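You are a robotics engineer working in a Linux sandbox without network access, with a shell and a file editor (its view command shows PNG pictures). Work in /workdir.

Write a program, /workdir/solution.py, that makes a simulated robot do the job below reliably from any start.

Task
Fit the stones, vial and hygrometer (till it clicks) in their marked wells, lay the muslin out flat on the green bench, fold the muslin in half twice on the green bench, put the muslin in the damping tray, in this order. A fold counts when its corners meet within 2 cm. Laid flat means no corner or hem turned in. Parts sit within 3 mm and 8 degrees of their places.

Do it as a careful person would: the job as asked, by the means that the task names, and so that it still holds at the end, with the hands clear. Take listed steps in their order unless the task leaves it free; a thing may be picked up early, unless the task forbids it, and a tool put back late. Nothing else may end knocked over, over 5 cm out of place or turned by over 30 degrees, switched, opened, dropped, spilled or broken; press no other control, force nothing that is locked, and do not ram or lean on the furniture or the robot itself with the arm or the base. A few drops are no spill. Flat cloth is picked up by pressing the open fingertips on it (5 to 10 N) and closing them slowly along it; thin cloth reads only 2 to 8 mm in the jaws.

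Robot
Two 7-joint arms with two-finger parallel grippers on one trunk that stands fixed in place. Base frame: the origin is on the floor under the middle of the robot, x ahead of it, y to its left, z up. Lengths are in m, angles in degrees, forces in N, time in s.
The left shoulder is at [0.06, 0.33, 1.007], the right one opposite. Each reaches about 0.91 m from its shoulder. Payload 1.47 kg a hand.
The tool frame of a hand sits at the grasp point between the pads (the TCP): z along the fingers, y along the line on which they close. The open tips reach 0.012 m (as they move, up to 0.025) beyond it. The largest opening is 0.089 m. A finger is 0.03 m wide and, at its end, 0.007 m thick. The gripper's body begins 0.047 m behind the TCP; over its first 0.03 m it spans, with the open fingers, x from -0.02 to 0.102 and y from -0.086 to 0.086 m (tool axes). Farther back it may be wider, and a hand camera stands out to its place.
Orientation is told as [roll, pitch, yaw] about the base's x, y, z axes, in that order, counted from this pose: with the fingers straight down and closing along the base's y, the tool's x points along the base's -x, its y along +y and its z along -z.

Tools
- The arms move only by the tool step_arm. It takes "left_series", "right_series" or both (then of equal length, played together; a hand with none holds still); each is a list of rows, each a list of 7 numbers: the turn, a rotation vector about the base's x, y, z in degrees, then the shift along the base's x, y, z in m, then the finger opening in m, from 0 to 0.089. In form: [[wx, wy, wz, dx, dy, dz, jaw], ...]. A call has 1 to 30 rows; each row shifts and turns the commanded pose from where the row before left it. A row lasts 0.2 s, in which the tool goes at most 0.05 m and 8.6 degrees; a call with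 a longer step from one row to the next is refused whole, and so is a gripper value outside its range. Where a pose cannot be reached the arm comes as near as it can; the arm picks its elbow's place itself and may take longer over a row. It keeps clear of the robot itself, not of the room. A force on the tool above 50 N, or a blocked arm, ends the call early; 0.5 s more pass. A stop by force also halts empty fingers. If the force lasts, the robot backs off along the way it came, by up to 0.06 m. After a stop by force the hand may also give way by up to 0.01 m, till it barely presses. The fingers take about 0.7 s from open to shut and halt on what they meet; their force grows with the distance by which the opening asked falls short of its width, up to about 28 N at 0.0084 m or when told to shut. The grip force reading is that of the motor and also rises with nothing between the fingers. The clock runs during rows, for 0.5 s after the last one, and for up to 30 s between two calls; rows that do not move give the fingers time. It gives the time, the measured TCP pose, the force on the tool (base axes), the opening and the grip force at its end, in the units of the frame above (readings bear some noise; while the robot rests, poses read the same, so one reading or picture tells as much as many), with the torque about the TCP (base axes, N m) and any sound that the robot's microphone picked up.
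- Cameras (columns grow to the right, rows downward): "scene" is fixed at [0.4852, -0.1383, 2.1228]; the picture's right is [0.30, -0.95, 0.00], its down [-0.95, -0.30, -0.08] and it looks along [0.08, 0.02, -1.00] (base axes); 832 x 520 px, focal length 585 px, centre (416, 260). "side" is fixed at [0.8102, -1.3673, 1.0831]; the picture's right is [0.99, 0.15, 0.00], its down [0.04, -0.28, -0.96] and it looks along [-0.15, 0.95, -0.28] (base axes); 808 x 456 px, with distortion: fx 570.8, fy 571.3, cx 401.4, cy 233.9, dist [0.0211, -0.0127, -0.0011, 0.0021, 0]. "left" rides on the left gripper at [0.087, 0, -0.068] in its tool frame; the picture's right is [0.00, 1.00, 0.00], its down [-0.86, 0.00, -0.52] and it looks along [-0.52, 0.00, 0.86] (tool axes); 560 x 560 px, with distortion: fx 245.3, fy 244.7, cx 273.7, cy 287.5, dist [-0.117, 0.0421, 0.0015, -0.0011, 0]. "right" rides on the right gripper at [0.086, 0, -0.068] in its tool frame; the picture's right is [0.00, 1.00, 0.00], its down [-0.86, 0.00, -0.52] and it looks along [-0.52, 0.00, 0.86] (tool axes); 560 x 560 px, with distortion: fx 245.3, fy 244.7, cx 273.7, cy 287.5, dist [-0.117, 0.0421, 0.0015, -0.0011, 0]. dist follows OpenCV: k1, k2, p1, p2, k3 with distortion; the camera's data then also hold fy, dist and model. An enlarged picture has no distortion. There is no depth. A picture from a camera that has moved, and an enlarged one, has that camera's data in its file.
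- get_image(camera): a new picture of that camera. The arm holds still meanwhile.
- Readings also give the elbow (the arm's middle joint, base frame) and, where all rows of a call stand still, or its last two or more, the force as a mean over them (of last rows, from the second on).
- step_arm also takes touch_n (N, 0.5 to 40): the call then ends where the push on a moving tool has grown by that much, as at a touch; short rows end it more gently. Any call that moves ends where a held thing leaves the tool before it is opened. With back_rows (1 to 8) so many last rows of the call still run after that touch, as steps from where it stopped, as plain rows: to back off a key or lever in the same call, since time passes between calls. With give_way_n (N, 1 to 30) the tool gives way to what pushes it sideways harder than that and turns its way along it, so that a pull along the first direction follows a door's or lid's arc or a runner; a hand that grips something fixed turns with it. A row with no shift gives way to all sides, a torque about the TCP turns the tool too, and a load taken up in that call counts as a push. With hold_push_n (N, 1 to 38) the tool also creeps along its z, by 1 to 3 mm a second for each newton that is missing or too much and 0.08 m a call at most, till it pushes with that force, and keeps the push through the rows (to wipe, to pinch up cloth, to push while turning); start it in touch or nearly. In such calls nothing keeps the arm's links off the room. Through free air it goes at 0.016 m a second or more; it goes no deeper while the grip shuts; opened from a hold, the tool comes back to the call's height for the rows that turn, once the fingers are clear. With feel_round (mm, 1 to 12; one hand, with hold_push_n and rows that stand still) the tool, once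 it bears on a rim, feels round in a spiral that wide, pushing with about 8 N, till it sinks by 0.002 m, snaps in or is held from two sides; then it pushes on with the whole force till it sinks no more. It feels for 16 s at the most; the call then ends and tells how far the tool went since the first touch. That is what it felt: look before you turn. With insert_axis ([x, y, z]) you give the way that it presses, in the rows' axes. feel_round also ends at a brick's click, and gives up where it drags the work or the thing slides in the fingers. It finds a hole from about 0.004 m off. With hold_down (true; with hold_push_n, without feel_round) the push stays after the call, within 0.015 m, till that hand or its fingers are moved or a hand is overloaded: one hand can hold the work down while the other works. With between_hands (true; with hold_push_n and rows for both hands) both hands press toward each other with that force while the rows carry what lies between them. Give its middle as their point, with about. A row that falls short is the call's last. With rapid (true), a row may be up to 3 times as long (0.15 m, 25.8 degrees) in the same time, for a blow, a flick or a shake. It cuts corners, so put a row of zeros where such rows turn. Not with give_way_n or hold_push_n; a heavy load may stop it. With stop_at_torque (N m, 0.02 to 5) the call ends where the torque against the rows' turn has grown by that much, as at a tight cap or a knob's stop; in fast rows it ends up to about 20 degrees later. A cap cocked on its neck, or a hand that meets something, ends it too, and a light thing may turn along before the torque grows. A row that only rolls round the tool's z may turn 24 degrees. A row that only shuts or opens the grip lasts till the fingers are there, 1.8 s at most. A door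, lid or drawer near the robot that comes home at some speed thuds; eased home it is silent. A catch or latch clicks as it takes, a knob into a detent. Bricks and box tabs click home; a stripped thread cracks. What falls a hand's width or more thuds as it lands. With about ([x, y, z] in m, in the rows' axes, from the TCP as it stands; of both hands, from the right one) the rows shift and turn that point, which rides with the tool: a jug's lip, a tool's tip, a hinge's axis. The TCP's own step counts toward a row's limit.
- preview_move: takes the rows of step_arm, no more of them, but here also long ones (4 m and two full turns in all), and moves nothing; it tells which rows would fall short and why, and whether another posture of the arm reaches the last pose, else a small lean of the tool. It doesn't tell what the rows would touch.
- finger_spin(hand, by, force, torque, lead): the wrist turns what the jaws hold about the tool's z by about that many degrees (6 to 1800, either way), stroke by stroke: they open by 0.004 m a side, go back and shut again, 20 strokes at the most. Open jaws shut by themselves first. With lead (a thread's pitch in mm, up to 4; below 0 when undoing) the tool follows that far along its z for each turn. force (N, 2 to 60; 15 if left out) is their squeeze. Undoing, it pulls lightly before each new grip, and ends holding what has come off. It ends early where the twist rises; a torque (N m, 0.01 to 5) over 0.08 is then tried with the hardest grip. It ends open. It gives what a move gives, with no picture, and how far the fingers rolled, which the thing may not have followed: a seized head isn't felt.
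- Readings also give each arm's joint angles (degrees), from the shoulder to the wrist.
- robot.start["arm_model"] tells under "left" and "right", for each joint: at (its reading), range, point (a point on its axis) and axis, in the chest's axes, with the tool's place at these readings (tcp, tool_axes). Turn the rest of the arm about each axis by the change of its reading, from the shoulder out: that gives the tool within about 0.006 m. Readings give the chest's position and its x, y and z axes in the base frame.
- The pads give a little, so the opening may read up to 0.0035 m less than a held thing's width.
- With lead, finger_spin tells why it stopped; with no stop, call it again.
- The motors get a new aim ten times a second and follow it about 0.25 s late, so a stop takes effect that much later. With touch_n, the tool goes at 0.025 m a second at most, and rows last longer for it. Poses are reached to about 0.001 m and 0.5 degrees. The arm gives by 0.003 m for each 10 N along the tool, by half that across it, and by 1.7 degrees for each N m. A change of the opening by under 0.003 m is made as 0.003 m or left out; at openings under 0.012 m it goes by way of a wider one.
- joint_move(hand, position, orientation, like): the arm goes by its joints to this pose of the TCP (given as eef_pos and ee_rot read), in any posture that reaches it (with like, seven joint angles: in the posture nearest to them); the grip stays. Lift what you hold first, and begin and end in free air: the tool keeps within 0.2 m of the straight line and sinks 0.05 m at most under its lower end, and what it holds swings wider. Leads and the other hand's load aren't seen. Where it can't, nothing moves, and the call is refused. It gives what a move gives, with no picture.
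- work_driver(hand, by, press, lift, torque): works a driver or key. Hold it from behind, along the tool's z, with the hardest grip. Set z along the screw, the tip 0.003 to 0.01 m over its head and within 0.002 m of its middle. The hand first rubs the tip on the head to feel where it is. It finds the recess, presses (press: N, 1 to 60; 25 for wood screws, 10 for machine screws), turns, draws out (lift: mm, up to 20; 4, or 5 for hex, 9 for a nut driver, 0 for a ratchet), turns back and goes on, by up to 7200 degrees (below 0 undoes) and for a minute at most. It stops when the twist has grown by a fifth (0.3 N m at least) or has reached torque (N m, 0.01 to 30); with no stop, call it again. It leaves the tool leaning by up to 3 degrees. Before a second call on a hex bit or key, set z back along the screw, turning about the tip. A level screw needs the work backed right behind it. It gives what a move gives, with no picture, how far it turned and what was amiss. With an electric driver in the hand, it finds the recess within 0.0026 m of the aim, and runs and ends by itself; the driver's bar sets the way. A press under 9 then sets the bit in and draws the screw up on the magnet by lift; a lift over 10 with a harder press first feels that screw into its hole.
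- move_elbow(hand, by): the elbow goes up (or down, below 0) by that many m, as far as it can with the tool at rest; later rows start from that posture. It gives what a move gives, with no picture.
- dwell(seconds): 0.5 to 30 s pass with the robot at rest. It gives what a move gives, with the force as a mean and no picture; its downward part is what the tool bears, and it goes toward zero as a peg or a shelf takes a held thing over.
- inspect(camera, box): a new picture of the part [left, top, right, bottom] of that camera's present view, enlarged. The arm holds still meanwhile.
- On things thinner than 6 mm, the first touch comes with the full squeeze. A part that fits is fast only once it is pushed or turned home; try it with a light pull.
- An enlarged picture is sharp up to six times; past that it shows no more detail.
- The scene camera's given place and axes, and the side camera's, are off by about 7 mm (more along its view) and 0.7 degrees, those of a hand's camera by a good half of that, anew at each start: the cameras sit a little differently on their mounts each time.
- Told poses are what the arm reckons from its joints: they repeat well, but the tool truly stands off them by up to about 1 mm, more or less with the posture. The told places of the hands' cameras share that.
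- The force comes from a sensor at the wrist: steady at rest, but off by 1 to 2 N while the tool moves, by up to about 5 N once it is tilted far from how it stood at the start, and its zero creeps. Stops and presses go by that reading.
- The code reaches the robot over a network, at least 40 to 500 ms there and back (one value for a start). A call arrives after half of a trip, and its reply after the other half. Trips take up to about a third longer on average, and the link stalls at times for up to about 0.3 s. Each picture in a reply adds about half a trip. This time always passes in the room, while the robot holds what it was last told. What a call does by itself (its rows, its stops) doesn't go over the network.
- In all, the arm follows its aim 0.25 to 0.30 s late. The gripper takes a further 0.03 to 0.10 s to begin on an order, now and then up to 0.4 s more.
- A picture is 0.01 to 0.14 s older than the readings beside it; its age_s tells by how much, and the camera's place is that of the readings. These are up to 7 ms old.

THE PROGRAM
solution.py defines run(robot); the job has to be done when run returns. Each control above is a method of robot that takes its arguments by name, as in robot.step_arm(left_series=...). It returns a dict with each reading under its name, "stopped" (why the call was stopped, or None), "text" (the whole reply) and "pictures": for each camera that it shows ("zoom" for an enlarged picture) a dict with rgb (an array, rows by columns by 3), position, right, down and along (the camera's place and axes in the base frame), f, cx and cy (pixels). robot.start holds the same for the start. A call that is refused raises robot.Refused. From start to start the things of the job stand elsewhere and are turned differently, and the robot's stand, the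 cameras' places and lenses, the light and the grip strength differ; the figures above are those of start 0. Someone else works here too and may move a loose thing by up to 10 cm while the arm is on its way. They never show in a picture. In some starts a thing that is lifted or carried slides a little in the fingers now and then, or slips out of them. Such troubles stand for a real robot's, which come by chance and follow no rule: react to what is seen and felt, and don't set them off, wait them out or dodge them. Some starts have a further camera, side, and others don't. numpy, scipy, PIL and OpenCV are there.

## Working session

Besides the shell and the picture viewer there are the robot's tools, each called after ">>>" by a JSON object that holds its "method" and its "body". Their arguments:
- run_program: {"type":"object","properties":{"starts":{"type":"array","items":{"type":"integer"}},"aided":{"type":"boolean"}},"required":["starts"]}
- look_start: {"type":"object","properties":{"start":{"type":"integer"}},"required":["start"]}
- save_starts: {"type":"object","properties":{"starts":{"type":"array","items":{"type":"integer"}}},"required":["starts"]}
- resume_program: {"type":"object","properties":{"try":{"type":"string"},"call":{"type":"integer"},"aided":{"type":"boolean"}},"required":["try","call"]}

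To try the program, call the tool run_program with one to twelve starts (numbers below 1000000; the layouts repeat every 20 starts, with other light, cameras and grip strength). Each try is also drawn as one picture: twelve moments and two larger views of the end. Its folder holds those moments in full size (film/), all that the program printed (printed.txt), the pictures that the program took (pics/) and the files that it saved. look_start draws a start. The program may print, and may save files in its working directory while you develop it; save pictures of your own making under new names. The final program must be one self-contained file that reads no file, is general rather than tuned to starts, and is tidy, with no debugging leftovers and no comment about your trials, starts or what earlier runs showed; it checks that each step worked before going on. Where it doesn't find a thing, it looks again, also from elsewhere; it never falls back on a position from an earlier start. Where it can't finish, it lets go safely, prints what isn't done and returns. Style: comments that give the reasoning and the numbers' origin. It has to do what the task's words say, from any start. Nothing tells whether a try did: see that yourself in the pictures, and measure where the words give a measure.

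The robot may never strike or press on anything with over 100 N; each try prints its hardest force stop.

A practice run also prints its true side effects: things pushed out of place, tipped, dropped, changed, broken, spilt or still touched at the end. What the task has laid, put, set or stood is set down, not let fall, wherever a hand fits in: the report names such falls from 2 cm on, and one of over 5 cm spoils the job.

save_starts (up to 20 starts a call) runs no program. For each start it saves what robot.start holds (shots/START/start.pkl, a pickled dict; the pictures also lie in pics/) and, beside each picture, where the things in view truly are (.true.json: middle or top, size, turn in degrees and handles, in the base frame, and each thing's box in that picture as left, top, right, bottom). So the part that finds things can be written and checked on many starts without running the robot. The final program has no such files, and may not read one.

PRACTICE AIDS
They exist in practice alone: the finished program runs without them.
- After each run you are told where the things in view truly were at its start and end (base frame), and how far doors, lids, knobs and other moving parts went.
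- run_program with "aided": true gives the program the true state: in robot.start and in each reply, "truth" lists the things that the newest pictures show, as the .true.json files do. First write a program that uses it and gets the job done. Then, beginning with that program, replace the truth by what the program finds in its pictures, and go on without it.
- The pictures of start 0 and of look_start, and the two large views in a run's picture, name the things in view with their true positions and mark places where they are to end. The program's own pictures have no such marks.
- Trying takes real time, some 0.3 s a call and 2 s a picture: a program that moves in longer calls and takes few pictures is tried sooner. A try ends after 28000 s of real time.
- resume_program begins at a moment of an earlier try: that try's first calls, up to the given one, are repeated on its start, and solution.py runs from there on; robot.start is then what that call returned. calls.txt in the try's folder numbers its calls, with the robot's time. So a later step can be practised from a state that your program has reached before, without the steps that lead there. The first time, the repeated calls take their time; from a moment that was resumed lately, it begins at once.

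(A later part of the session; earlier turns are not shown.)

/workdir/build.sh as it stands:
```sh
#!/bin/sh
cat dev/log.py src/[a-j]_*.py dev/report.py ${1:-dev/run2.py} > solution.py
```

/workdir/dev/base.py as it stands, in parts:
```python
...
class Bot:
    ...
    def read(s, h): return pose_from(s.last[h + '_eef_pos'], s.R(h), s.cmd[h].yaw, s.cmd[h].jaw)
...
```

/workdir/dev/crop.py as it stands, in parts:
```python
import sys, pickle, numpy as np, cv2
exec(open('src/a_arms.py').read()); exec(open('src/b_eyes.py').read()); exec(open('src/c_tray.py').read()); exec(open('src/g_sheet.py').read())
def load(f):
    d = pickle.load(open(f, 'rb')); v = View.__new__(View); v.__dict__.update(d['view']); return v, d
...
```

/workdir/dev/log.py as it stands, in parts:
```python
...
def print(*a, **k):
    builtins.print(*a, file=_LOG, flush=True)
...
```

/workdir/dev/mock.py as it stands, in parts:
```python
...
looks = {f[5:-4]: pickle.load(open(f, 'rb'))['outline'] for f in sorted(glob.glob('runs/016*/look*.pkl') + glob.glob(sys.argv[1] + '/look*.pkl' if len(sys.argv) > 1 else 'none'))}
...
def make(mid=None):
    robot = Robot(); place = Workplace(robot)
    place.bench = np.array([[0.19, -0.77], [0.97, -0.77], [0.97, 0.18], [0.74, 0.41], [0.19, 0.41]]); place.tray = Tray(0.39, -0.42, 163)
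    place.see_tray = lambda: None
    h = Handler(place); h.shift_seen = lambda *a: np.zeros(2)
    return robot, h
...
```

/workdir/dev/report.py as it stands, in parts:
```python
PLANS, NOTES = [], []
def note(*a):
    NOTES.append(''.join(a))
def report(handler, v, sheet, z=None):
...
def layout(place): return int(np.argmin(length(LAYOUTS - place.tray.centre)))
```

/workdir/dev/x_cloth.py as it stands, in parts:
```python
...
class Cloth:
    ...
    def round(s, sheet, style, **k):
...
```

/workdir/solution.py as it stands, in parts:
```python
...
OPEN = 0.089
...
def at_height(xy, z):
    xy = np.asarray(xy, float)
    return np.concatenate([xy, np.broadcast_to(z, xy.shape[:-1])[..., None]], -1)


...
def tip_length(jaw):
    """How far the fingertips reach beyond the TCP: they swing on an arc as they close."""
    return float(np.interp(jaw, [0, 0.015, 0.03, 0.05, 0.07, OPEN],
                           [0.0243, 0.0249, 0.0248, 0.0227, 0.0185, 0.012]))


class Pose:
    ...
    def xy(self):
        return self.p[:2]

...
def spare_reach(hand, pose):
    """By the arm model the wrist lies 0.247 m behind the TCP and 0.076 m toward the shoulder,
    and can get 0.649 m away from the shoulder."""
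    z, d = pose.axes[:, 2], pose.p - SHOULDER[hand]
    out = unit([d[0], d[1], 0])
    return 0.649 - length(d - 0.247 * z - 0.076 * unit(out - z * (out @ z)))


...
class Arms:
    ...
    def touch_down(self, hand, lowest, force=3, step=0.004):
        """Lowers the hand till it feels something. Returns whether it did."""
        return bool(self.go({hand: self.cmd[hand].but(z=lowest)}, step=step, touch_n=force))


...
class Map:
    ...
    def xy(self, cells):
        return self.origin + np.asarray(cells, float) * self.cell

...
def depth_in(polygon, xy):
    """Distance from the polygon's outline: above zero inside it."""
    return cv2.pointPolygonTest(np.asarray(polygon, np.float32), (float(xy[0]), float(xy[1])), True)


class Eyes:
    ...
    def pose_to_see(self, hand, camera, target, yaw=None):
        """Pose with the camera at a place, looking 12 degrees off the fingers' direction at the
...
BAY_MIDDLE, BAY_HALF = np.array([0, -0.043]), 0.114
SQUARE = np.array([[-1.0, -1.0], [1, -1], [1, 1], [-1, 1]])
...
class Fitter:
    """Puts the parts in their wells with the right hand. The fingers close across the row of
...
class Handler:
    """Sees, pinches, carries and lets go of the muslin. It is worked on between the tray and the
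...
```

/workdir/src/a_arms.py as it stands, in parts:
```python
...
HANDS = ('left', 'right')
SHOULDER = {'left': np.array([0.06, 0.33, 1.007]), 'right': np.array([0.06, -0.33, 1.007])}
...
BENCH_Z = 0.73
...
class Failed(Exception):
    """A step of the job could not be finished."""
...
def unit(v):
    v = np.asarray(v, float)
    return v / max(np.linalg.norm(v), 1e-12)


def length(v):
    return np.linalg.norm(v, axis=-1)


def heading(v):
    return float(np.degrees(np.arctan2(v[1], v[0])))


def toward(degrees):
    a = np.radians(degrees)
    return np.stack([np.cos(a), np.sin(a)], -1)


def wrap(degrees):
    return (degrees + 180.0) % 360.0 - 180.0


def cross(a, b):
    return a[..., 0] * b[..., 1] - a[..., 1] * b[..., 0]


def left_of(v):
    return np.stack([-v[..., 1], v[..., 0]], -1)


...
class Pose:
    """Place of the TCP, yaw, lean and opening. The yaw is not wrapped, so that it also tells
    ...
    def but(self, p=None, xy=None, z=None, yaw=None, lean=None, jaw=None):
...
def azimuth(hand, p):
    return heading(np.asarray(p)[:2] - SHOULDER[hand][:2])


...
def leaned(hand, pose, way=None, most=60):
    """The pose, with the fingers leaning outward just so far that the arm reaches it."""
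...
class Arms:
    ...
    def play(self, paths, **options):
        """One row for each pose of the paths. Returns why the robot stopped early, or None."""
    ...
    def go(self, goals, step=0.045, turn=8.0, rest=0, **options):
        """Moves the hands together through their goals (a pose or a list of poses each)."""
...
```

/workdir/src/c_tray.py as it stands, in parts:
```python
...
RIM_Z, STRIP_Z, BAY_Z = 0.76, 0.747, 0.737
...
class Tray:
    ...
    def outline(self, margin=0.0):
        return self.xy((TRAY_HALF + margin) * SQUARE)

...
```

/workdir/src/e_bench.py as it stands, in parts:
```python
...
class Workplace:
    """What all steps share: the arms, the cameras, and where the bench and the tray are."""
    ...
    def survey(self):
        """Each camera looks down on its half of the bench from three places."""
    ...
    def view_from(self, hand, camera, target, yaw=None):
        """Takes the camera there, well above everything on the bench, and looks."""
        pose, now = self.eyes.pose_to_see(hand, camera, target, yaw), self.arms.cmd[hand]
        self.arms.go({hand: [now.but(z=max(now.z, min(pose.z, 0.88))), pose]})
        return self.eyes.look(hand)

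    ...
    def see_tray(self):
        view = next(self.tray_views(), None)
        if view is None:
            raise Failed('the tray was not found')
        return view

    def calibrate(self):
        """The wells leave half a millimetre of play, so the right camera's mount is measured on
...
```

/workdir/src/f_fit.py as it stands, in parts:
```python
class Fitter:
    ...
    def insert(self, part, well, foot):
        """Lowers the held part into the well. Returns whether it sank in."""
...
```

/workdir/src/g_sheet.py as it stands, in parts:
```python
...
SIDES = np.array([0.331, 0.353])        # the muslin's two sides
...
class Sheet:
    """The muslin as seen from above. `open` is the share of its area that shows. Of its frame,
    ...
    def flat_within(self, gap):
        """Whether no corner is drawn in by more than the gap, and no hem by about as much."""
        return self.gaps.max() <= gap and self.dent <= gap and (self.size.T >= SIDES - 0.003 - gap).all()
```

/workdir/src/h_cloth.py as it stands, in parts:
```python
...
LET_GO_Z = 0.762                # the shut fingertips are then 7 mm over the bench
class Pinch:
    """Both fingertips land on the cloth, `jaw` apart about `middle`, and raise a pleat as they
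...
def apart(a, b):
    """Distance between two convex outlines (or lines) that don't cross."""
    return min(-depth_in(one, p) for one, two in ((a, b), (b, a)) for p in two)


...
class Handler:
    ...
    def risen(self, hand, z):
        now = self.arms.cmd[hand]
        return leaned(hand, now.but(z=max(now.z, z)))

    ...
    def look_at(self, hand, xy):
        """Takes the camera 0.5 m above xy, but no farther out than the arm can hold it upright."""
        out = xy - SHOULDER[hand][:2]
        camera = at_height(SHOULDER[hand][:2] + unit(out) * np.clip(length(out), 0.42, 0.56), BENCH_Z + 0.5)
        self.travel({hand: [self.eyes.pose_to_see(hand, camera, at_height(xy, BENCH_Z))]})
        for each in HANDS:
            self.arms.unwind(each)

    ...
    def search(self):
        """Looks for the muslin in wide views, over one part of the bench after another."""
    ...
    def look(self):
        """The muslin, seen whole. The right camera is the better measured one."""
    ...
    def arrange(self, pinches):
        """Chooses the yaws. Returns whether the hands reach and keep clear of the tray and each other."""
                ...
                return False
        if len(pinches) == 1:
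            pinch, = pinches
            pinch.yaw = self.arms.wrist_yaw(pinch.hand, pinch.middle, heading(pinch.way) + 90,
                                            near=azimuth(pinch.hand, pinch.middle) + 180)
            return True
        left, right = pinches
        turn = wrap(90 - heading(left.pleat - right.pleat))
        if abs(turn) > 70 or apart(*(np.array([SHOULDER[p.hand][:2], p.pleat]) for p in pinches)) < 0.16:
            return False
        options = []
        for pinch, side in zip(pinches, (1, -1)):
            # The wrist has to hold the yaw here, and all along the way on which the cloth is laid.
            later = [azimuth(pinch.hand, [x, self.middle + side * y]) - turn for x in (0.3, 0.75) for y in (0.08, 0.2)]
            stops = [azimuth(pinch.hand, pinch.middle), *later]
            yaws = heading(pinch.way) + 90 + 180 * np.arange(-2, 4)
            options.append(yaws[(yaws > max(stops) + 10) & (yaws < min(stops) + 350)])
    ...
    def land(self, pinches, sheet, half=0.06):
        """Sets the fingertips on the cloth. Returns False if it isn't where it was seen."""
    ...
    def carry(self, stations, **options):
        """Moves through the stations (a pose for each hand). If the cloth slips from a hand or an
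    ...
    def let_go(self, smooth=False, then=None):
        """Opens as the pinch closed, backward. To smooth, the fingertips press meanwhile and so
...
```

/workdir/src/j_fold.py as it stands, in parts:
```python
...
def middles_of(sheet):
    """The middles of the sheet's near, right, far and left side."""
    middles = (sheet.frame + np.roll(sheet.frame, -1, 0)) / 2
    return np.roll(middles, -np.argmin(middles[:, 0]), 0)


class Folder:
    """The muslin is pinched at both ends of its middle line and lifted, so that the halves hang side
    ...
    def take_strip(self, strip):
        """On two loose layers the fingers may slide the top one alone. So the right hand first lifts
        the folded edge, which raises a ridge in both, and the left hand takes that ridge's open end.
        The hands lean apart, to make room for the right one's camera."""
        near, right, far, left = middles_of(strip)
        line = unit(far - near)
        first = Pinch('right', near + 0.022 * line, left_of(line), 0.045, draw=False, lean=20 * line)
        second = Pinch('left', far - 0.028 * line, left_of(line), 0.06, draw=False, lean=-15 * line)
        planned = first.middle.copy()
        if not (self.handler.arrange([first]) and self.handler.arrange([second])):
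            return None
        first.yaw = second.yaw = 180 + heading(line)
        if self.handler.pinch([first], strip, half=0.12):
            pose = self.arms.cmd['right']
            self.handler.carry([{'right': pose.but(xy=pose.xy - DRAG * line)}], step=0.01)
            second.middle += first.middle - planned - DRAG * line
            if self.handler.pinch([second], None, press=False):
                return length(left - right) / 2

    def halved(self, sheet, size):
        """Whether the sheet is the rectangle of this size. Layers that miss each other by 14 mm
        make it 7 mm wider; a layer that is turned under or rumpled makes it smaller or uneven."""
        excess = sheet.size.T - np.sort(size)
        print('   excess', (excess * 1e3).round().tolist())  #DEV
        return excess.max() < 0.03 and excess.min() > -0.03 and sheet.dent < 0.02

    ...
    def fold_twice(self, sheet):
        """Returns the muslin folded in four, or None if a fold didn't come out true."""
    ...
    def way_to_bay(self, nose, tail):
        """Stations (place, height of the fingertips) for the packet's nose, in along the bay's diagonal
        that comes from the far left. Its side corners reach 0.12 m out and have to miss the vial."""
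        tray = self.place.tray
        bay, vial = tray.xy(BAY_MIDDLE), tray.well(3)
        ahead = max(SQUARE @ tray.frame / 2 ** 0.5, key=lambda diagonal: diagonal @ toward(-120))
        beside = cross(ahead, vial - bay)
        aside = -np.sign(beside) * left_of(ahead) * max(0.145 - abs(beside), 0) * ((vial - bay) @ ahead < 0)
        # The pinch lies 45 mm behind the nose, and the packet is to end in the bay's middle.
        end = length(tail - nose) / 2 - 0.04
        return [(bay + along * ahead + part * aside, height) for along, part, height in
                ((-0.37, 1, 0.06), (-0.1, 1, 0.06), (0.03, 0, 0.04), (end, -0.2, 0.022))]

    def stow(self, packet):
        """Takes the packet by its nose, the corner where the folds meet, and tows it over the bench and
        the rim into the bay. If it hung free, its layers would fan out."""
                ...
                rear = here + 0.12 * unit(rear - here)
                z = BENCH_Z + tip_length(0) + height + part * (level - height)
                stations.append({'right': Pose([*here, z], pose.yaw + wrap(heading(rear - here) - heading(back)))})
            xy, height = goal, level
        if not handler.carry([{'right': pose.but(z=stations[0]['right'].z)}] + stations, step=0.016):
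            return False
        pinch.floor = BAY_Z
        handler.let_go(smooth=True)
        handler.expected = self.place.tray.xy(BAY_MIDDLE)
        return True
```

```bash
cd /workdir; cp -r src src_bak1; cat > src/i_flatten.py <<'E'


# ---------------------------------------------------------------- laying the muslin out

FLAT = 0.008            # the smallest tip that can be tucked in leaves a gap of 10 mm
ROUNDS = 70
ROUNDS = 28  #DEV


def hem_pinch(hand, sheet, corner, way, inward, deeper=0.0):
    """Along the hem that runs from the corner that way, the fingers' edge flush with it and the outer
    pad 8 mm from the other hem. This pleat can be spread flat again, and tucks no hem under."""
    way = unit(way)
    inward = left_of(way) * np.sign(cross(way, inward))
    along, across = (sheet.outline - corner) @ way, (sheet.outline - corner) @ inward
    hem = np.median(np.r_[0, across[(abs(along - 0.033) < 0.02) & (abs(across) < 0.04)]]) + deeper
    side = np.median(np.r_[0, along[(abs(across - hem - 0.016) < 0.008) & (abs(along) < 0.06)]])
    return Pinch(hand, corner + (side + 0.029) * way + (hem + 0.013) * inward, way, 0.042)


def hem_pinches(sheet, left, right, deeper=0.0):
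    return [hem_pinch('left', sheet, left, right - left, sheet.centre - left, deeper),
            hem_pinch('right', sheet, right, left - right, sheet.centre - right, deeper)]


def tip_pinch(hand, sheet, tip, partner):
    """A clean corner is taken by the hem that leads toward the partner. Any other tip is taken well
    behind its end, which is then free to fall open and gets no crease."""
    if tip.score > (0.6 if DEEP else 0.45):
        return hem_pinch(hand, sheet, tip.p, *sorted(tip.hems, key=lambda hem: hem @ (tip.p - partner)))
    if not DEEP: return Pinch(hand, tip.p + 0.043 * tip.inward, tip.inward, 0.05)  #DEV
    return Pinch(hand, tip.p + 0.07 * tip.inward, tip.inward, 0.05, draw=False)


class Flattener:
    """Hung from two points and dragged onto the bench, the muslin shows its true corners at the
    trailing end. Once two neighbouring corners are held, it comes down flat."""

    def __init__(self, handler):
        self.handler, self.arms, self.random = handler, handler.arms, np.random.default_rng(0)
        self.remember(np.zeros(2), [])

    def remember(self, ahead, ends, turned_over=False):
        """The way of the last drag, and the tips that were held: their places and how they were trusted."""
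        self.ahead, self.ends, self.turned_over, self.ironed = ahead, ends, turned_over, []

    def earlier(self, tip):
        return [trust for xy, trust in self.ends if length(xy - tip.p) < 0.09]

    def trust(self, sheet, tip):
        """How likely the tip is a true corner: by its shape, and because it was held as one or hung lowest."""
        lowest = self.ahead.any() and ((tip.p - sheet.outline) @ self.ahead).max() < 0.02 and tip.angle < 130
        return tip.score + (1 - tip.score) * max(0.5 * lowest, 0.6 * max(self.earlier(tip), default=0))

    def drag_out(self, sheet):
        """One hand lifts the muslin clear by a tip and drags it out aslant, into reach of both hands."""
        handler, arms = self.handler, self.arms
        tips = sorted(sheet.corners, key=lambda c: -self.trust(sheet, c) - self.random.normal(0, 0.15))
        options = [(tip_pinch(hand, sheet, tip, sheet.centre), tip.score) for hand in HANDS for tip in tips]
        options += [(Pinch(hand, sheet.outline.mean(0), way, 0.04), 0) for hand in HANDS for way in np.eye(2)]
        pinch, trust = next((option for option in options if handler.arrange([option[0]])), (None, 0))
        if pinch is None:
            raise Failed('the muslin is out of reach')
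        if not handler.pinch([pinch], sheet):
            return
        hand, held = pinch.hand, arms.cmd[pinch.hand]
        side = 1 if hand == 'left' else -1
        first = np.array([handler.near + 0.09, handler.middle - side * 0.17])
        last = np.array([handler.near + 0.34, handler.middle + side * 0.19])
        yaw = np.clip(held.yaw, azimuth(hand, last) + 60, azimuth(hand, last) + 300)
        top, end = Pose([*first, 1.22], yaw), Pose([*last, LET_GO_Z + 0.003], yaw)
        # Out of the tray it goes straight up, so as not to sweep over the vial.
        lifted = held.but(z=1.15 if pinch.floor == BAY_Z else 0.88)
        self.remember(np.zeros(2), [])
        if handler.carry([{hand: lifted}, {hand: top}], rest=2) and handler.carry([{hand: end}], step=0.035):
            handler.let_go(smooth=pinch.draw and trust > 0.45)
            handler.expected = (first + last) / 2
            self.remember(unit(last - first), [(last, trust)])
        note('one')  #DEV

    def lay(self, pinches, sheet, trusts, on_hem, turn_over=False):
        """Hangs the muslin from both hands, draws it taut and lays it down."""
        handler, arms = self.handler, self.arms
        if not handler.pinch(pinches, sheet):
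            return
        held = {hand: arms.cmd[hand] for hand in HANDS}
        line = held['left'].xy - held['right'].xy
        upper_face_stays = 1 if cross(line, sheet.outline.mean(0) - held['right'].xy) > 0 else -1
        ahead = np.array([-upper_face_stays if turn_over else upper_face_stays, 0.0])
        turn = wrap(90 - heading(line))

        def station(xy, z, span, part=1.0):
            half = toward(heading(line) + part * turn) * span / 2
            return {hand: leaned(hand, Pose([*(xy + side * half), z], held[hand].yaw + part * turn), way=(1, 0))
                    for hand, side in zip(HANDS, (1, -1))}

        taken, here, slack = held['right'].xy + line / 2, np.array([0.5, handler.middle]), length(line) - 0.012
        self.remember(np.zeros(2), [])
        rising = [station(taken + part * (here - taken), 0.85 + 0.28 * part, slack, part) for part in (0.33, 0.67, 1)]
        if not handler.carry([{hand: held[hand].but(z=0.85) for hand in HANDS}] + rising):
            return
        arms.go(station(here, 1.13, max(slack, min(0.42, handler.room - 0.04))), step=0.005, touch_n=2.5)
        span = length(arms.cmd['left'].xy - arms.cmd['right'].xy) - 0.006
        print('   span', round(span, 3), [arms.width(h) for h in HANDS])  #DEV
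        # Held by a hem, the muslin hangs by its other side; the pleats take 0.1 m of the held one.
        touch = BENCH_Z - 0.004 + SIDES[int(span + 0.1 < SIDES.mean())] - 0.03 * turn_over
        # The lower hem meets the bench on a shallow slope, so that it trails and no corner buckles
        # under. The way is 0.43 m long, so that its end drags the whole cloth straight.
        start = np.array([0.30 if ahead[0] > 0 else max(handler.near, 0.33) + 0.43, handler.middle])
        way = [(0, touch + 0.012), (0.13, touch - 0.018), (0.37, 0.80), (0.42, 0.778), (0.43, LET_GO_Z + 0.012 * turn_over)]
        if (handler.carry([station(start, 1.13, span)], rest=2)
                and handler.carry([station(start + x * ahead, z, span) for x, z in way], step=0.03)):
            ends = [(arms.cmd[hand].xy + [0, side * 0.04], trust) for hand, side, trust in zip(HANDS, (1, -1), trusts)]
            strokes = {hand: 0.01 * ahead + [0, side * 0.015] for hand, side in zip(HANDS, (1, -1))}
            handler.let_go(smooth=on_hem and not turn_over, then=strokes if on_hem and not turn_over else None)
            handler.expected = start + 0.25 * ahead
            self.remember(ahead, ends, turn_over)
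        note('flip' if turn_over else 'quart' if on_hem and abs(turn) > 60 else 'hem' if on_hem else 'rough', '>' if ahead[0] > 0 else '<')  #DEV

    def lay_by_tips(self, sheet):
        """Lays the muslin by the two tips most likely to be neighbouring corners, if the hands reach any."""
        options = []
        for a, b in itertools.permutations(sheet.corners, 2):
            distance, way = length(b.p - a.p), unit(b.p - a.p)
            if distance < 0.2 or way[1] > 0.25:
                continue
            inward = left_of(way) * np.sign(cross(way, sheet.centre - a.p))
            on_hem = (sheet.open > 0.55 and 0.27 < distance < 0.37
                      and min(a.inward @ unit(inward + way), b.inward @ unit(inward - way)) > 0.88)
            trusts = [self.trust(sheet, a), self.trust(sheet, b)]
            # Tips more than 0.4 m apart are the ends of a diagonal, and would only give a triangle.
            # The same two tips as before would give the same shape.
            score = (sum(trusts) + 2 * np.prod(trusts) * np.exp(-((distance - 0.33) / 0.04) ** 2) + 0.4 * on_hem
                     - (distance > 0.4) - bool(self.earlier(a) and self.earlier(b))
                     + min(distance, 0.3) - 0.2 * way[1] + self.random.normal(0, 0.05))
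            pinches = (hem_pinches(sheet, a.p, b.p) if on_hem
                       else [tip_pinch('left', sheet, a, b.p), tip_pinch('right', sheet, b, a.p)])
            options.append((score, pinches, trusts, on_hem))
        for _, pinches, trusts, on_hem in sorted(options, key=lambda option: -option[0]):
            if self.handler.arrange(pinches):
                print('   trusts', np.round(trusts, 2))  #DEV
                self.lay(pinches, sheet, trusts, on_hem)
                return True
        return False

    def lay_by_hem(self, sheet, mends):
        """Lays the nearly flat muslin anew. What is turned in at the hem that hangs lowest falls half
        open, and comes down flat if it was on top. If it was underneath, the muslin has to be turned
        over; that leaves the held hem folded back, so the other one is held next."""
        order = np.argsort(sheet.frame @ (self.ahead if self.ahead.any() else [1, 0]))
        trailing, leading, beside = order[:2], order[2:], np.argsort(sheet.frame[:, 1])[:2]
        near, right, far, left = middles_of(sheet)
        depth, width = length(far - near), length(left - right)
        short = depth + width < SIDES.sum() - 0.012
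        plans = [(trailing, False), (leading, False)]
        if not self.turned_over:
            if sheet.gaps[trailing].max() > FLAT or short and sheet.gaps.max() <= FLAT and mends % 2:
                plans.insert(0, (leading, True))
            # A side hem hangs lowest only after a quarter turn.
            if short and width < min(depth + 0.015, 0.345) and mends - self.quartered > 2:
                plans.insert(0, (beside, False))
        for ends, turn_over in plans:
            corners = sorted(sheet.frame[ends], key=lambda p: -p[0] if ends is beside else -p[1])
            pinches = hem_pinches(sheet, *corners, deeper=0.03 * turn_over)
            if self.handler.arrange(pinches):
                self.quartered = mends if ends is beside else self.quartered
                self.lay(pinches, sheet, [1, 1], True, turn_over)
                return True
            print('   NOHEM', ends is beside, turn_over)  #DEV
        return False

    def iron(self, sheet):
        """Wipes over a corner that is drawn in, as long as that helps. One fingertip holds the cloth
        down while the other skims outward over the edge; tilted, the hand presses on the first alone."""
        handler, arms = self.handler, self.arms
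        for index in np.argsort(-sheet.gaps):
            corner, gap = sheet.frame[index], sheet.gaps[index]
            if gap <= FLAT or any(length(p - corner) < 0.1 and before < gap + 0.003 for p, before in self.ironed):
                continue
            self.ironed.append((corner, gap))
            hems = np.array([unit(sheet.frame[k] - corner) for k in (index - 1, index - 3)])
            tip = sheet.outline[np.argmin(length(sheet.outline - corner))]
            inward = unit(np.maximum(hems @ (tip - corner), 0.001) @ hems)
            anchor = corner + 0.012 * hems.sum(0) + 0.058 * inward
            for hand in HANDS if anchor[1] > handler.middle - 0.05 else HANDS[::-1]:
                pinch = Pinch(hand, anchor, inward, 0.0, lean=-1.0 * inward)
                if handler.arrange([pinch]):
                    if handler.land([pinch], sheet, half=0.08):
                        pose = arms.cmd[hand]
                        path = [pose.but(jaw=jaw, xy=pose.xy - jaw / 2 * inward) for jaw in np.linspace(0.012, 0.08, 10)]
                        arms.play({hand: [pose] * 2 + path}, hold_push_n=8)
                        arms.go({hand: handler.risen(hand, 0.82)}, step=0.02)
                    note('iron', '%s%s' % ('nf'[int(corner[0] > sheet.centre[0])], 'rl'[int(corner[1] > sheet.centre[1])]))  #DEV
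                    return True
        return False

    def run(self, rounds):
        """Works till the muslin lies flat, and returns it as seen then."""
        best, stalls, mends, self.quartered = 0.0, 0, 0, -2
        self.remember(np.zeros(2), [])
        for _ in rounds:
            sheet = self.handler.look()
            if sheet.flat_within(FLAT):
                return sheet
            if sheet.open > 0.92 and sheet.flat_within(0.036) and sheet.dent < 0.016 and self.iron(sheet):
                continue
            if sheet.open > 0.8 and self.lay_by_hem(sheet, mends):
                best, stalls, mends = 0.0, 0, mends + 1
                continue
            stalls = 0 if sheet.open > best + 0.04 else stalls + 1
            best = max(best, sheet.open)
            if stalls >= 3 or not self.lay_by_tips(sheet):
                # Where laying gains nothing, one hand shakes the folds up anew.
                self.drag_out(sheet)
                best, stalls = 0.0, 0
        raise Failed('the muslin would not lie flat')
E
python - <<'E'
import re
p='src/h_cloth.py'; s=open(p).read()
s=s.replace("if abs(turn) > 70 or apart(*(np.array([SHOULDER[p.hand][:2], p.pleat]) for p in pinches)) < 0.16:","if abs(turn) > 105 or apart(*(np.array([SHOULDER[p.hand][:2], p.pleat]) for p in pinches)) < 0.12:")
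open(p,'w').write(s)
p='src/j_fold.py'; s=open(p).read()
m=re.search(r'def middles_of.*?\n\n\n',s,re.S); s=s.replace(m.group(0),'')
s=s.replace("pose.xy - DRAG * line","pose.xy - 0.035 * line").replace("planned - DRAG * line","planned - 0.035 * line")
open(p,'w').write(s)
p='src/g_sheet.py'; t=open(p).read(); open(p,'w').write(t+'\n\n'+m.group(0).rstrip()+'\n')
E
grep -n "apart" src/*.py
```

```text
src/h_cloth.py:10:    """Both fingertips land on the cloth, `jaw` apart about `middle`, and raise a pleat as they
src/h_cloth.py:36:def apart(a, b):
src/h_cloth.py:143:        if abs(turn) > 105 or apart(*(np.array([SHOULDER[p.hand][:2], p.pleat]) for p in pinches)) < 0.12:
src/h_cloth.py:154:            return min(apart(footprint(left.pleat, yaws[0]), footprint(right.pleat, yaws[1])), 0.1)
src/h_cloth.py:180:        A ridge that already stands is taken without pressing, which could slide its layers apart."""
src/i_flatten.py:131:            # Tips more than 0.4 m apart are the ends of a diagonal, and would only give a triangle.
src/j_fold.py:56:        The hands lean apart, to make room for the right one's camera."""
```

```bash
cd /workdir; cat dev/t17.py; python dev/t17.py
```

```text
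import os; src=open('solution.py').read(); os.makedirs('/tmp/mock',exist_ok=True); os.chdir('/tmp/mock'); exec(src); from builtins import print
YAW=[-3,-1,-172,-22,-9,-176,-89,163,19,57,7,-172,-1,-164,-168,99,161,-82,159,-84]
BX=[.68,.58,.58,.58,.63,.58,.68,.58,.58,.63,.58,.58,.58,.63,.58,.63,.58,.68,.58,.63]; BY=[-.18,-.18,-.18,-.18,-.23,-.13,-.08,-.18,-.18,-.13,-.23,-.23,-.18,-.13,-.23,-.13,-.18,-.23,-.23,-.13]
T=[]
for k in range(20):
    class O: pass
    place=O(); place.tray=Tray(*LAYOUTS[k],YAW[k]); x,y=BX[k],BY[k]; place.arms=place.eyes=None
    place.bench=np.array([[x-.39,y-.59],[x+.39,y-.59],[x+.39,y+.36],[x+.16,y+.59],[x-.39,y+.59]])
    h=Handler(place); f=Folder(h); nose=np.array([h.near+0.085,h.middle-0.085]); tail=nose+[0.168,0.177]; back=unit(tail-nose)
    xy=nose+0.045*back; rear=xy+0.12*back; plan=Map([0.55,-0.18],0.6,0.004); im=np.zeros((300,300,3),np.uint8); D=lambda P,c: cv2.polylines(im,[plan.cells(P).astype(np.int32)],True,c)
    D(place.bench,(0,120,0)); clear=1; spare=1; yaws=[]
    for goal,level in f.way_to_bay(nose,tail):
        for part in np.linspace(0,1,2+int(length(goal-xy)/0.03))[1:]:
            here=xy+part*(goal-xy); b=unit(rear-here); rear=here+0.12*b; c=here+0.07*b
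            P=np.array([c-0.115*b,c+0.121*left_of(b),c+0.121*b,c-0.121*left_of(b)]); D(P,(90,90,90)); clear=min(clear,-depth_in(P,h.vial)-0.013)
            spare=min(spare,spare_reach('right',Pose([*here,0.815],0))); yaws.append(heading(b)%360+90-azimuth('right',here))
        xy=goal
    D(P,(0,255,255)); D(place.tray.outline(),(255,255,255)); cv2.circle(im,tuple(map(int,plan.cells(h.vial))),3,(255,100,0),-1); T.append(im[::-1])
    print(k,'middle %.2f near %.2f room %.2f vial %.3f spare %.3f yaw'%(h.middle,h.near,h.room,clear,spare),round(min(yaws)),round(max(yaws)))
cv2.imwrite('/workdir/v/m.png',np.vstack([np.hstack(T[i:i+5]) for i in range(0,20,5)]))
band -0.211 0.39 middle 0.089 near 0.33
0 middle 0.09 near 0.33 room 0.60 vial 0.001 spare 0.004 yaw 110 219
band -0.207 0.39 middle 0.092 near 0.3
1 middle 0.09 near 0.30 room 0.60 vial 0.000 spare 0.065 yaw 107 215
band -0.218 0.39 middle 0.086 near 0.3
2 middle 0.09 near 0.30 room 0.61 vial 0.071 spare 0.146 yaw 107 187
band -0.173 0.39 middle 0.1 near 0.3
3 middle 0.10 near 0.30 room 0.56 vial -0.006 spare 0.056 yaw 106 218
band -0.292 0.34 middle 0.024 near 0.3
4 middle 0.02 near 0.30 room 0.63 vial 0.001 spare 0.061 yaw 113 222
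band -0.171 0.44 middle 0.1 near 0.3
5 middle 0.10 near 0.30 room 0.61 vial 0.071 spare 0.075 yaw 107 200
band -0.069 0.49 middle 0.141 near 0.33
6 middle 0.14 near 0.33 room 0.56 vial 0.027 spare 0.002 yaw 104 199
band -0.177 0.39 middle 0.1 near 0.3
7 middle 0.10 near 0.30 room 0.57 vial 0.071 spare 0.042 yaw 107 215
band -0.215 0.39 middle 0.088 near 0.3
8 middle 0.09 near 0.30 room 0.60 vial 0.002 spare 0.172 yaw 107 193
band -0.061 0.44 middle 0.149 near 0.3
9 middle 0.15 near 0.30 room 0.50 vial 0.008 spare 0.167 yaw 101 190
band -0.273 0.34 middle 0.034 near 0.3
10 middle 0.03 near 0.30 room 0.61 vial -0.000 spare 0.091 yaw 112 216
band -0.252 0.34 middle 0.044 near 0.3
11 middle 0.04 near 0.30 room 0.59 vial 0.071 spare 0.188 yaw 111 182
band -0.23 0.39 middle 0.08 near 0.3
12 middle 0.08 near 0.30 room 0.62 vial 0.001 spare 0.053 yaw 109 217
band -0.032 0.44 middle 0.178 near 0.3
13 middle 0.18 near 0.30 room 0.47 vial 0.071 spare 0.035 yaw 99 179
band -0.245 0.34 middle 0.047 near 0.3
14 middle 0.05 near 0.30 room 0.59 vial 0.071 spare 0.181 yaw 110 184
band -0.093 0.44 middle 0.117 near 0.3
15 middle 0.12 near 0.30 room 0.53 vial 0.060 spare -0.060 yaw 104 222
band -0.09 0.39 middle 0.12 near 0.3
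16 middle 0.12 near 0.30 room 0.48 vial 0.072 spare -0.004 yaw 105 217
band -0.202 0.34 middle 0.069 near 0.33
17 middle 0.07 near 0.33 room 0.54 vial 0.024 spare 0.061 yaw 111 204
band -0.148 0.34 middle 0.096 near 0.3
18 middle 0.10 near 0.30 room 0.49 vial 0.072 spare -0.030 yaw 107 224
band -0.122 0.44 middle 0.1 near 0.3
19 middle 0.10 near 0.30 room 0.56 vial 0.026 spare 0.043 yaw 106 204
```

View /workdir/v/m.png

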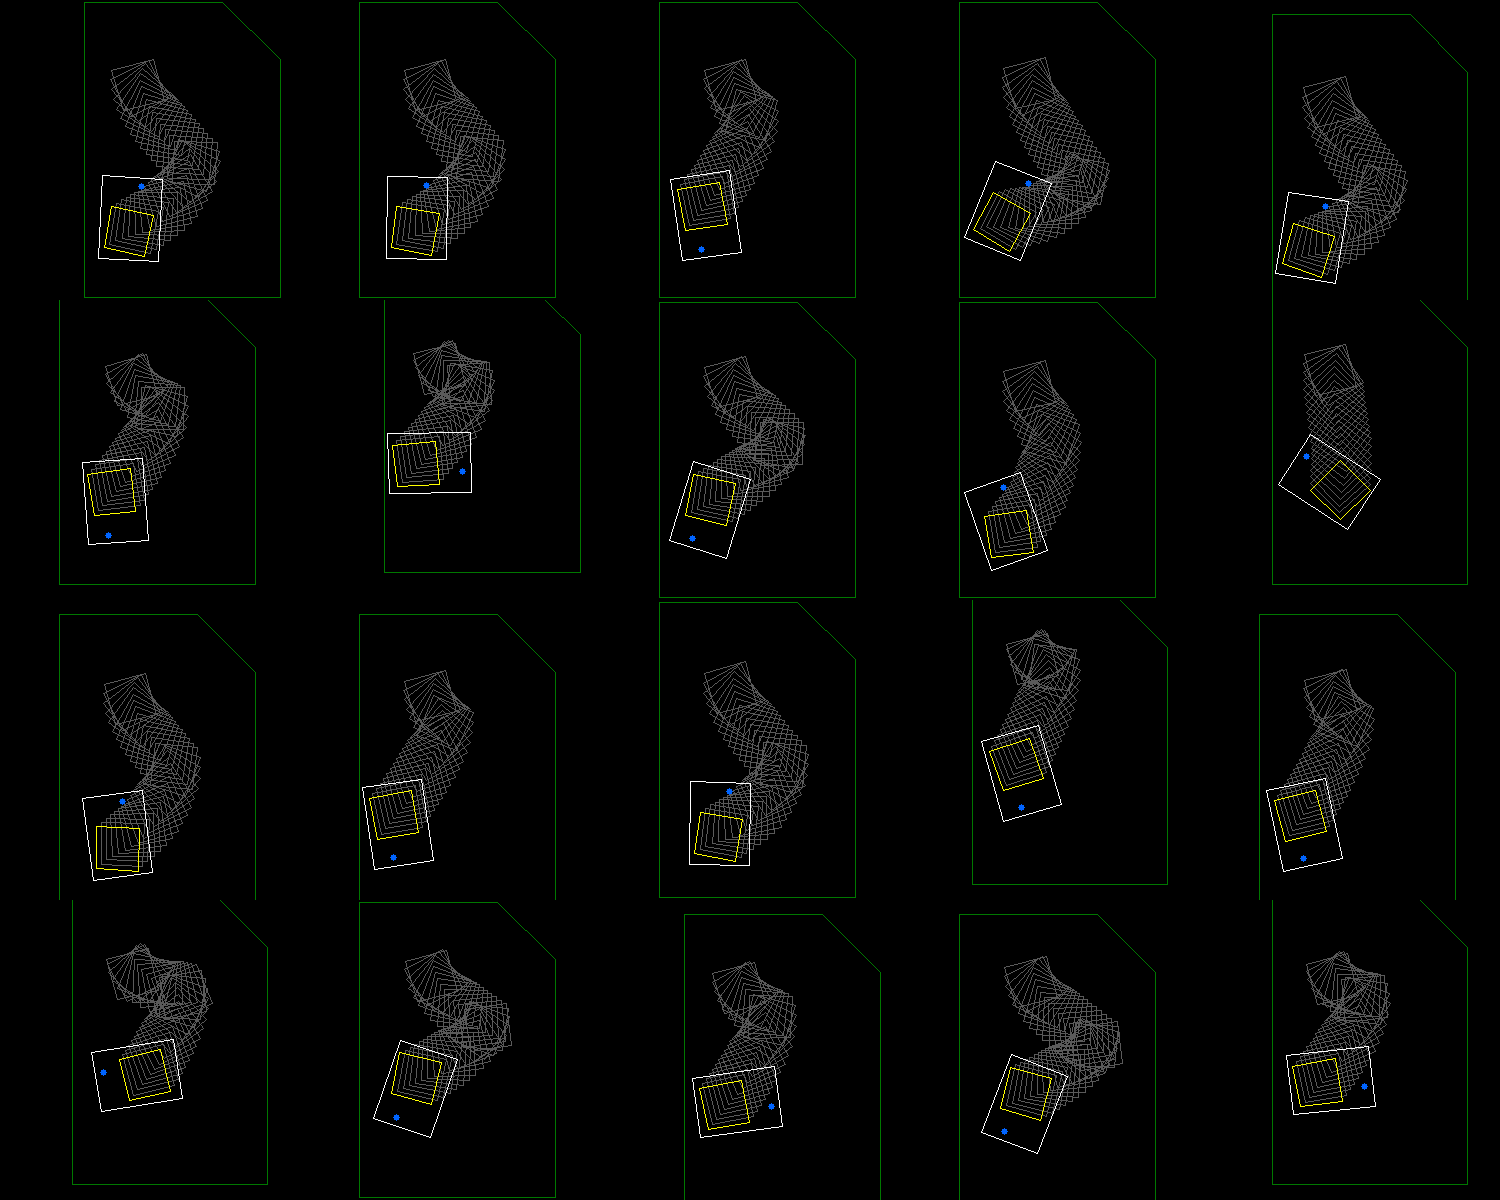

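```bash
cd /workdir; python - <<'E'
p='src/j_fold.py'; s=open(p).read()
s=s.replace("""        end = length(tail - nose) / 2 - 0.04
        return [(bay + along * ahead + part * aside, height) for along, part, height in
                ((-0.37, 1, 0.06),""","""        end = length(tail - nose) / 2 - 0.04
        # The run-up is cut short where the nose would otherwise be drawn back over the packet.
        first = next((along for along in np.arange(-0.37, -0.22, 0.01)
                      if unit(bay + along * ahead + aside - nose) @ unit(tail - nose) < 0.2), -0.22)
        return [(bay + along * ahead + part * aside, height) for along, part, height in
                ((first, 1, 0.06),""")
s=s.replace("""        handler.expected = self.place.tray.xy(BAY_MIDDLE)
        return True
""","""        note('tray')  #DEV
        self.place.see_tray()
        handler.expected = self.place.tray.xy(BAY_MIDDLE)
        packet = handler.look()
        bay = self.place.tray.xy(BAY_MIDDLE + BAY_HALF * SQUARE)
        print('   inside', round(min(depth_in(bay, p) for p in packet.outline), 3))  #DEV
        return min(depth_in(bay, p) for p in packet.outline) > -0.004 and self.halved(packet, SIDES / 2)
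""")
open(p,'w').write(s)
p='src/e_bench.py'; s=open(p).read()
s=s.replace("""        pose, now = self.eyes.pose_to_see(hand, camera, target, yaw), self.arms.cmd[hand]
""","""        out, now = at_height(unit(camera[:2] - SHOULDER[hand][:2]), 0), self.arms.cmd[hand]
        for aside in np.arange(0, 0.1, 0.01):
            # The elbow is at its stop when the wrist comes within 0.15 m of the shoulder.
            pose = self.eyes.pose_to_see(hand, camera + aside * out, target, yaw)
            if spare_reach(hand, pose) < 0.47:
                break
""")
open(p,'w').write(s)
open('src/k_run.py','w').write('''

# ---------------------------------------------------------------- the job

STEPS = ('fit the stones, the vial and the hygrometer', 'lay the muslin out flat', 'fold it twice', 'put it in the tray')


def withdraw(arms):
    """Sets down whatever a hand still holds, and takes both hands up, clear of the work."""
    for hand in HANDS:
        if arms.width(hand) > arms.cmd[hand].jaw + 0.001:
            arms.touch_down(hand, BENCH_Z + tip_length(0), step=0.01)
            arms.go({hand: arms.cmd[hand].but(jaw=min(arms.width(hand) + 0.02, OPEN))}, rest=2)
    arms.go({hand: leaned(hand, pose.but(z=max(pose.z, 0.95))) for hand, pose in arms.cmd.items()})


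def run(robot):
    place, done = Workplace(robot), 0
    try:
        place.survey()
        place.calibrate()
        global DEEP; DEEP = layout(place) % 2; print('layout', layout(place), 'deep', DEEP)  #DEV
        Fitter(place).run()
        place.see_tray()
        handler = Handler(place)
        flattener, folder, rounds = Flattener(handler), Folder(handler), iter(range(ROUNDS))
        # A fold that has not come out true, or has not stayed so, is made anew from the flat muslin.
        while done < len(STEPS):
            done = 1
            sheet = flattener.run(rounds)
            packet = folder.fold_twice(sheet)
            done = 2 if packet is None else 4 if folder.stow(packet) else 3
    except (Failed, robot.Refused) as reason:
        print(f'Stopped: {reason}. Not done: {"; ".join(STEPS[done:])}.')
    except Exception: import traceback; print(traceback.format_exc())  #DEV
    withdraw(place.arms)
''')
open('build.sh','w').write('#!/bin/sh\ncat dev/log.py src/[a-k]_*.py dev/report.py > solution.py; python -m py_compile solution.py\n')
E
./build.sh; python dev/t17.py | grep -v band; cat dev/mock.py
```

```text
0 middle 0.09 near 0.33 room 0.60 vial 0.001 spare 0.004 yaw 110 219
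1 middle 0.09 near 0.30 room 0.60 vial 0.000 spare 0.065 yaw 107 215
2 middle 0.09 near 0.30 room 0.61 vial 0.071 spare 0.163 yaw 107 185
3 middle 0.10 near 0.30 room 0.56 vial -0.006 spare 0.056 yaw 106 218
4 middle 0.02 near 0.30 room 0.63 vial 0.001 spare 0.061 yaw 113 222
5 middle 0.10 near 0.30 room 0.61 vial 0.072 spare 0.146 yaw 106 190
6 middle 0.14 near 0.33 room 0.56 vial 0.031 spare 0.125 yaw 106 176
7 middle 0.10 near 0.30 room 0.57 vial 0.071 spare 0.042 yaw 107 215
8 middle 0.09 near 0.30 room 0.60 vial 0.002 spare 0.172 yaw 107 193
9 middle 0.15 near 0.30 room 0.50 vial 0.008 spare 0.173 yaw 102 190
10 middle 0.03 near 0.30 room 0.61 vial -0.000 spare 0.091 yaw 112 216
11 middle 0.04 near 0.30 room 0.59 vial 0.071 spare 0.196 yaw 111 182
12 middle 0.08 near 0.30 room 0.62 vial 0.001 spare 0.053 yaw 109 217
13 middle 0.18 near 0.30 room 0.47 vial 0.071 spare 0.143 yaw 100 165
14 middle 0.05 near 0.30 room 0.59 vial 0.071 spare 0.197 yaw 110 184
15 middle 0.12 near 0.30 room 0.53 vial 0.051 spare 0.069 yaw 105 204
16 middle 0.12 near 0.30 room 0.48 vial 0.072 spare 0.064 yaw 105 208
17 middle 0.07 near 0.33 room 0.54 vial 0.028 spare 0.118 yaw 111 195
18 middle 0.10 near 0.30 room 0.49 vial 0.072 spare 0.018 yaw 107 219
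19 middle 0.10 near 0.30 room 0.56 vial 0.031 spare 0.151 yaw 107 186
import os, sys, glob, pickle, traceback
src = open('solution.py').read(); os.makedirs('/tmp/mock', exist_ok=True)
looks = {f[5:-4]: pickle.load(open(f, 'rb'))['outline'] for f in sorted(glob.glob('runs/016*/look*.pkl') + glob.glob(sys.argv[1] + '/look*.pkl' if len(sys.argv) > 1 else 'none'))}
start = pickle.load(open('shots/7/start.pkl', 'rb')); os.chdir('/tmp/mock')
exec(src)
import builtins
SKIP, INSET, BACK, STOW = 0.008, 0.014, False, 0.005
class Robot:
    class Refused(Exception): pass
    def __init__(s):
        s.start = start; s.r = dict(start); s.t = 0; s.short = []
    def step_arm(s, touch_n=None, hold_push_n=None, **series):
        r = dict(s.r, stopped=None, text='')
        for k, rows in series.items():
            h = k.split('_')[0]; p = np.array(r[h + '_eef_pos']); R = Rotation.from_euler('xyz', r[h + '_ee_rot'], degrees=True)
            assert len(rows) <= 30
            for n, row in enumerate(rows):
                assert length(row[3:6]) <= 0.05 and length(row[:3]) <= 8.6 and np.isfinite(row).all(), row
                p = p + row[3:6]; R = Rotation.from_rotvec(row[:3], degrees=True) * R
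                q = Pose.from_axes(p, R.as_matrix() @ FINGERS_DOWN, 0, 0)
                if spare_reach(h, q) < 0.003: s.short.append((h, p.round(2), q.lean.round(), round(spare_reach(h, q), 3)))
                r[h + '_width'] = max(row[6], 0.004)
                if touch_n and (p[2] < 0.756 or (len(series) == 2 and n == 6)): r['stopped'] = 'touch'; break
            r[h + '_eef_pos'] = p; r[h + '_ee_rot'] = R.as_euler('xyz', degrees=True)
        s.r = r; return r
def make(mid=None):
    robot = Robot(); place = Workplace(robot)
    place.bench = np.array([[0.19, -0.77], [0.97, -0.77], [0.97, 0.18], [0.74, 0.41], [0.19, 0.41]]); place.tray = Tray(0.39, -0.42, 163)
    place.see_tray = lambda: None
    h = Handler(place); h.shift_seen = lambda *a: np.zeros(2)
    return robot, h
for name, outline in looks.items():
    robot, h = make(); sheet = Sheet(outline); f = Flattener(h)
    h.look_at('right', sheet.centre); what = ''
    try:
        if sheet.open > 0.93 and sheet.flat_within(0.028):
            for k in range(4): f.iron(sheet, k)
            what += 'mend ' if f.mend(sheet, False) and f.mend(sheet, True) else 'NOMEND '
            strip = Sheet(looks['016_start2/look2']); packet = Sheet(looks['016_start2/look3']); seq = iter([strip, packet])
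            def look(): s = next(seq); h.look_at('right', s.centre); return s
            h.look = look; F = Folder(h); F.halved = lambda *a: True
            what += ' fold %s' % (F.fold_twice(sheet) is not None) + ' stow %s' % F.stow(packet)
        else:
            pair = f.best_pair(sheet)
            if pair: f.lay(pair[0], sheet, pair[1]); what += ('hem ' if pair[1] else 'rough ') + str([(p.middle.round(2).tolist(), round(p.yaw)) for p in pair[0]])
            else: what += 'one'
            f.drag_out(sheet)
    except Exception: builtins.print(traceback.format_exc()); break
    builtins.print(name[4:], '%.2f' % sheet.open, what, 'SHORT %d %s' % (len(robot.short), min(robot.short, key=lambda s: s[3])) if robot.short else '')
```

```bash
cd /workdir; python - <<'E'
s=open('dev/mock.py').read()
head=s.split("for name, outline in looks.items():")[0]
head=head.replace("looks = {f[5:-4]: pickle.load(open(f, 'rb'))['outline'] for f in sorted(glob.glob('runs/016*/look*.pkl') + glob.glob(sys.argv[1] + '/look*.pkl' if len(sys.argv) > 1 else 'none'))}",
"runs = {r: [pickle.load(open(f'{r}/look{n}.pkl', 'rb'))['outline'] for n in range(1, 1 + len(glob.glob(r + '/look*.pkl')))] for r in sorted(glob.glob(sys.argv[1]))}")
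open('dev/mock.py','w').write(head+'''
for DEEP in (0, 1):
  for name, outlines in runs.items():
    robot, h = make(); f = Flattener(h); seq = iter(outlines); out = []
    def look():
        out.append(' '.join(NOTES) + ('!%d' % len(robot.short) if robot.short else '')); NOTES.clear(); robot.short.clear()
        s = Sheet(next(seq)); h.look_at('right', s.centre); out.append('%.2f' % s.open); return s
    h.look = look
    try:
        sheet = f.run(range(len(outlines)))
        F = Folder(h); F.halved = lambda *a: True; out.append('FLAT')
    except Failed: pass
    except Exception: builtins.print(traceback.format_exc())
    builtins.print(name[-3:], ' '.join(out))
''')
E
python dev/mock.py 'runs/022*'; grep -c NOHEM /tmp/mock/log.txt;  grep NOHEM /tmp/mock/log.txt | sort | uniq -c
```

```text
300  0.21 one 0.36 rough> 0.66 hem< 1.00 ironfl 1.00 FLAT
301  0.16 one 0.22 rough> 0.21 rough> 0.39 rough< 0.36 rough> 0.43 rough< 0.53 rough< 0.57 hem> 0.60 hem> 0.62 one 0.48 rough< 0.53 rough> 0.54 rough> 0.74 hem< 0.96 ironfr 0.98
302 ironnl 0.24 one 0.38 rough> 0.72 hem< 0.70 hem< 1.01 ironfl 1.02 FLAT
303  0.16 one 0.36 rough< 0.37 rough< 0.41 rough< 0.45 rough> 0.57 rough> 0.67 hem< 0.90 flip> 0.94 ironfr 0.84 hem< 0.82 flip> 0.83 hem< 0.47 rough> 0.47 rough< 0.47 rough> 0.46
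304 one 0.16 one 0.30 rough> 0.39 rough> 0.43 rough> 0.59 hem< 0.97 ironnr 0.97 hem> 1.01 FLAT
305  0.20 one 0.24 rough< 0.31 rough> 0.47 rough<!3 0.47 rough> 0.47 rough> 0.49 one 0.35 rough> 0.50 rough< 0.51 rough< 0.99 FLAT
306  0.18 one 0.33 rough< 0.51 rough> 0.45 rough<!4 0.73 hem< 0.88 hem> 0.91 flip< 0.94 ironnl 0.92 hem> 0.92 flip< 0.94 ironnl 0.94 hem> 0.93 ironnl 0.82 flip< 0.34 rough< 0.46
307 rough> 0.16 one 0.35 one 0.37 rough> 0.37 rough< 0.36 rough> 0.45 rough< 0.92 flip> 0.93 ironfr 0.93 ironnr 0.96 ironnr 0.97 ironnl 0.95 hem< 0.85 quart> 0.85 flip< 0.89 hem> 0.67
308 hem< 0.18 one 0.25 one 0.32 rough< 0.29 rough> 0.37 rough< 0.65 rough> 0.63 rough> 0.52 rough< 0.96 hem> 0.97 hem< 0.98 ironfl 0.99 flip> 1.00 ironfl 0.99 hem< 0.97 ironfl 0.35
309 rough> 0.20 one 0.21 one 0.45 rough< 0.56 hem> 0.98 ironnr 1.00 FLAT
310  0.18 one 0.28 rough> 0.28 rough> 0.66 hem< 0.99 ironfl 1.00 ironnr 1.00 hem> 1.00 ironnr 1.00 flip< 1.01 ironnr 1.01 hem> 0.99 ironnr 1.01 FLAT
311  0.22 one 0.35 rough> 0.59 rough< 0.62 hem> 0.94 ironnl 0.96 ironfl 0.95 ironnl 0.95 ironfr 0.98 hem< 0.97 ironfl 0.83 flip> 0.82 hem< 0.80 hem< 0.88 quart> 0.87 hem< 0.92
300 hem> 0.21 one 0.36 rough> 0.66 hem< 1.00 ironfl 1.00 FLAT
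301  0.16 one 0.22 one 0.21 rough> 0.39 rough< 0.36 rough> 0.43 rough< 0.53 rough< 0.57 hem> 0.60 hem> 0.62 one 0.48 rough< 0.53 rough> 0.54 rough> 0.74 hem< 0.96 ironfr 0.98
302 ironnl 0.24 one 0.38 rough> 0.72 hem< 0.70 hem< 1.01 ironfl 1.02 FLAT
303  0.16 one 0.36 rough< 0.37 rough< 0.41 rough< 0.45 rough> 0.57 rough< 0.67 hem> 0.90 flip< 0.94 ironfr 0.84 hem> 0.82 hem< 0.83 flip> 0.47 rough> 0.47 rough< 0.47 rough> 0.46
304 one 0.16 one 0.30 rough> 0.39 rough> 0.43 rough> 0.59 hem< 0.97 ironnr 0.97 hem> 1.01 FLAT
305  0.20 one 0.24 rough< 0.31 rough> 0.47 rough<!3 0.47 rough> 0.47 rough> 0.49 one 0.35 rough> 0.50 rough< 0.51 rough< 0.99 FLAT
306  0.18 one 0.33 rough< 0.51 rough> 0.45 rough< 0.73 hem< 0.88 hem> 0.91 flip< 0.94 ironnl 0.92 hem> 0.92 flip< 0.94 ironnl 0.94 hem> 0.93 ironnl 0.82 flip< 0.34 rough< 0.46
307 rough> 0.16 one 0.35 one 0.37 rough> 0.37 rough< 0.36 rough> 0.45 rough< 0.92 flip> 0.93 ironfr 0.93 ironnr 0.96 ironnr 0.97 ironnl 0.95 hem< 0.85 quart> 0.85 flip< 0.89 hem> 0.67
308 hem< 0.18 one 0.25 one 0.32 rough< 0.29 rough> 0.37 rough< 0.65 rough> 0.63 rough> 0.52 rough< 0.96 hem> 0.97 hem< 0.98 ironfl 0.99 flip> 1.00 ironfl 0.99 hem< 0.97 ironfl 0.35
309 rough> 0.20 one 0.21 one 0.45 rough< 0.56 hem> 0.98 ironnr 1.00 FLAT
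310  0.18 one 0.28 rough> 0.28 rough> 0.66 hem< 0.99 ironfl 1.00 ironnr 1.00 hem> 1.00 ironnr 1.00 flip< 1.01 ironnr 1.01 hem> 0.99 ironnr 1.01 FLAT
311  0.22 one 0.35 rough> 0.59 rough< 0.62 hem> 0.94 ironnl 0.96 ironfl 0.95 ironnl 0.95 ironfr 0.98 hem< 0.97 ironfl 0.83 flip> 0.82 hem< 0.80 hem< 0.88 quart> 0.87 hem< 0.92
0
```

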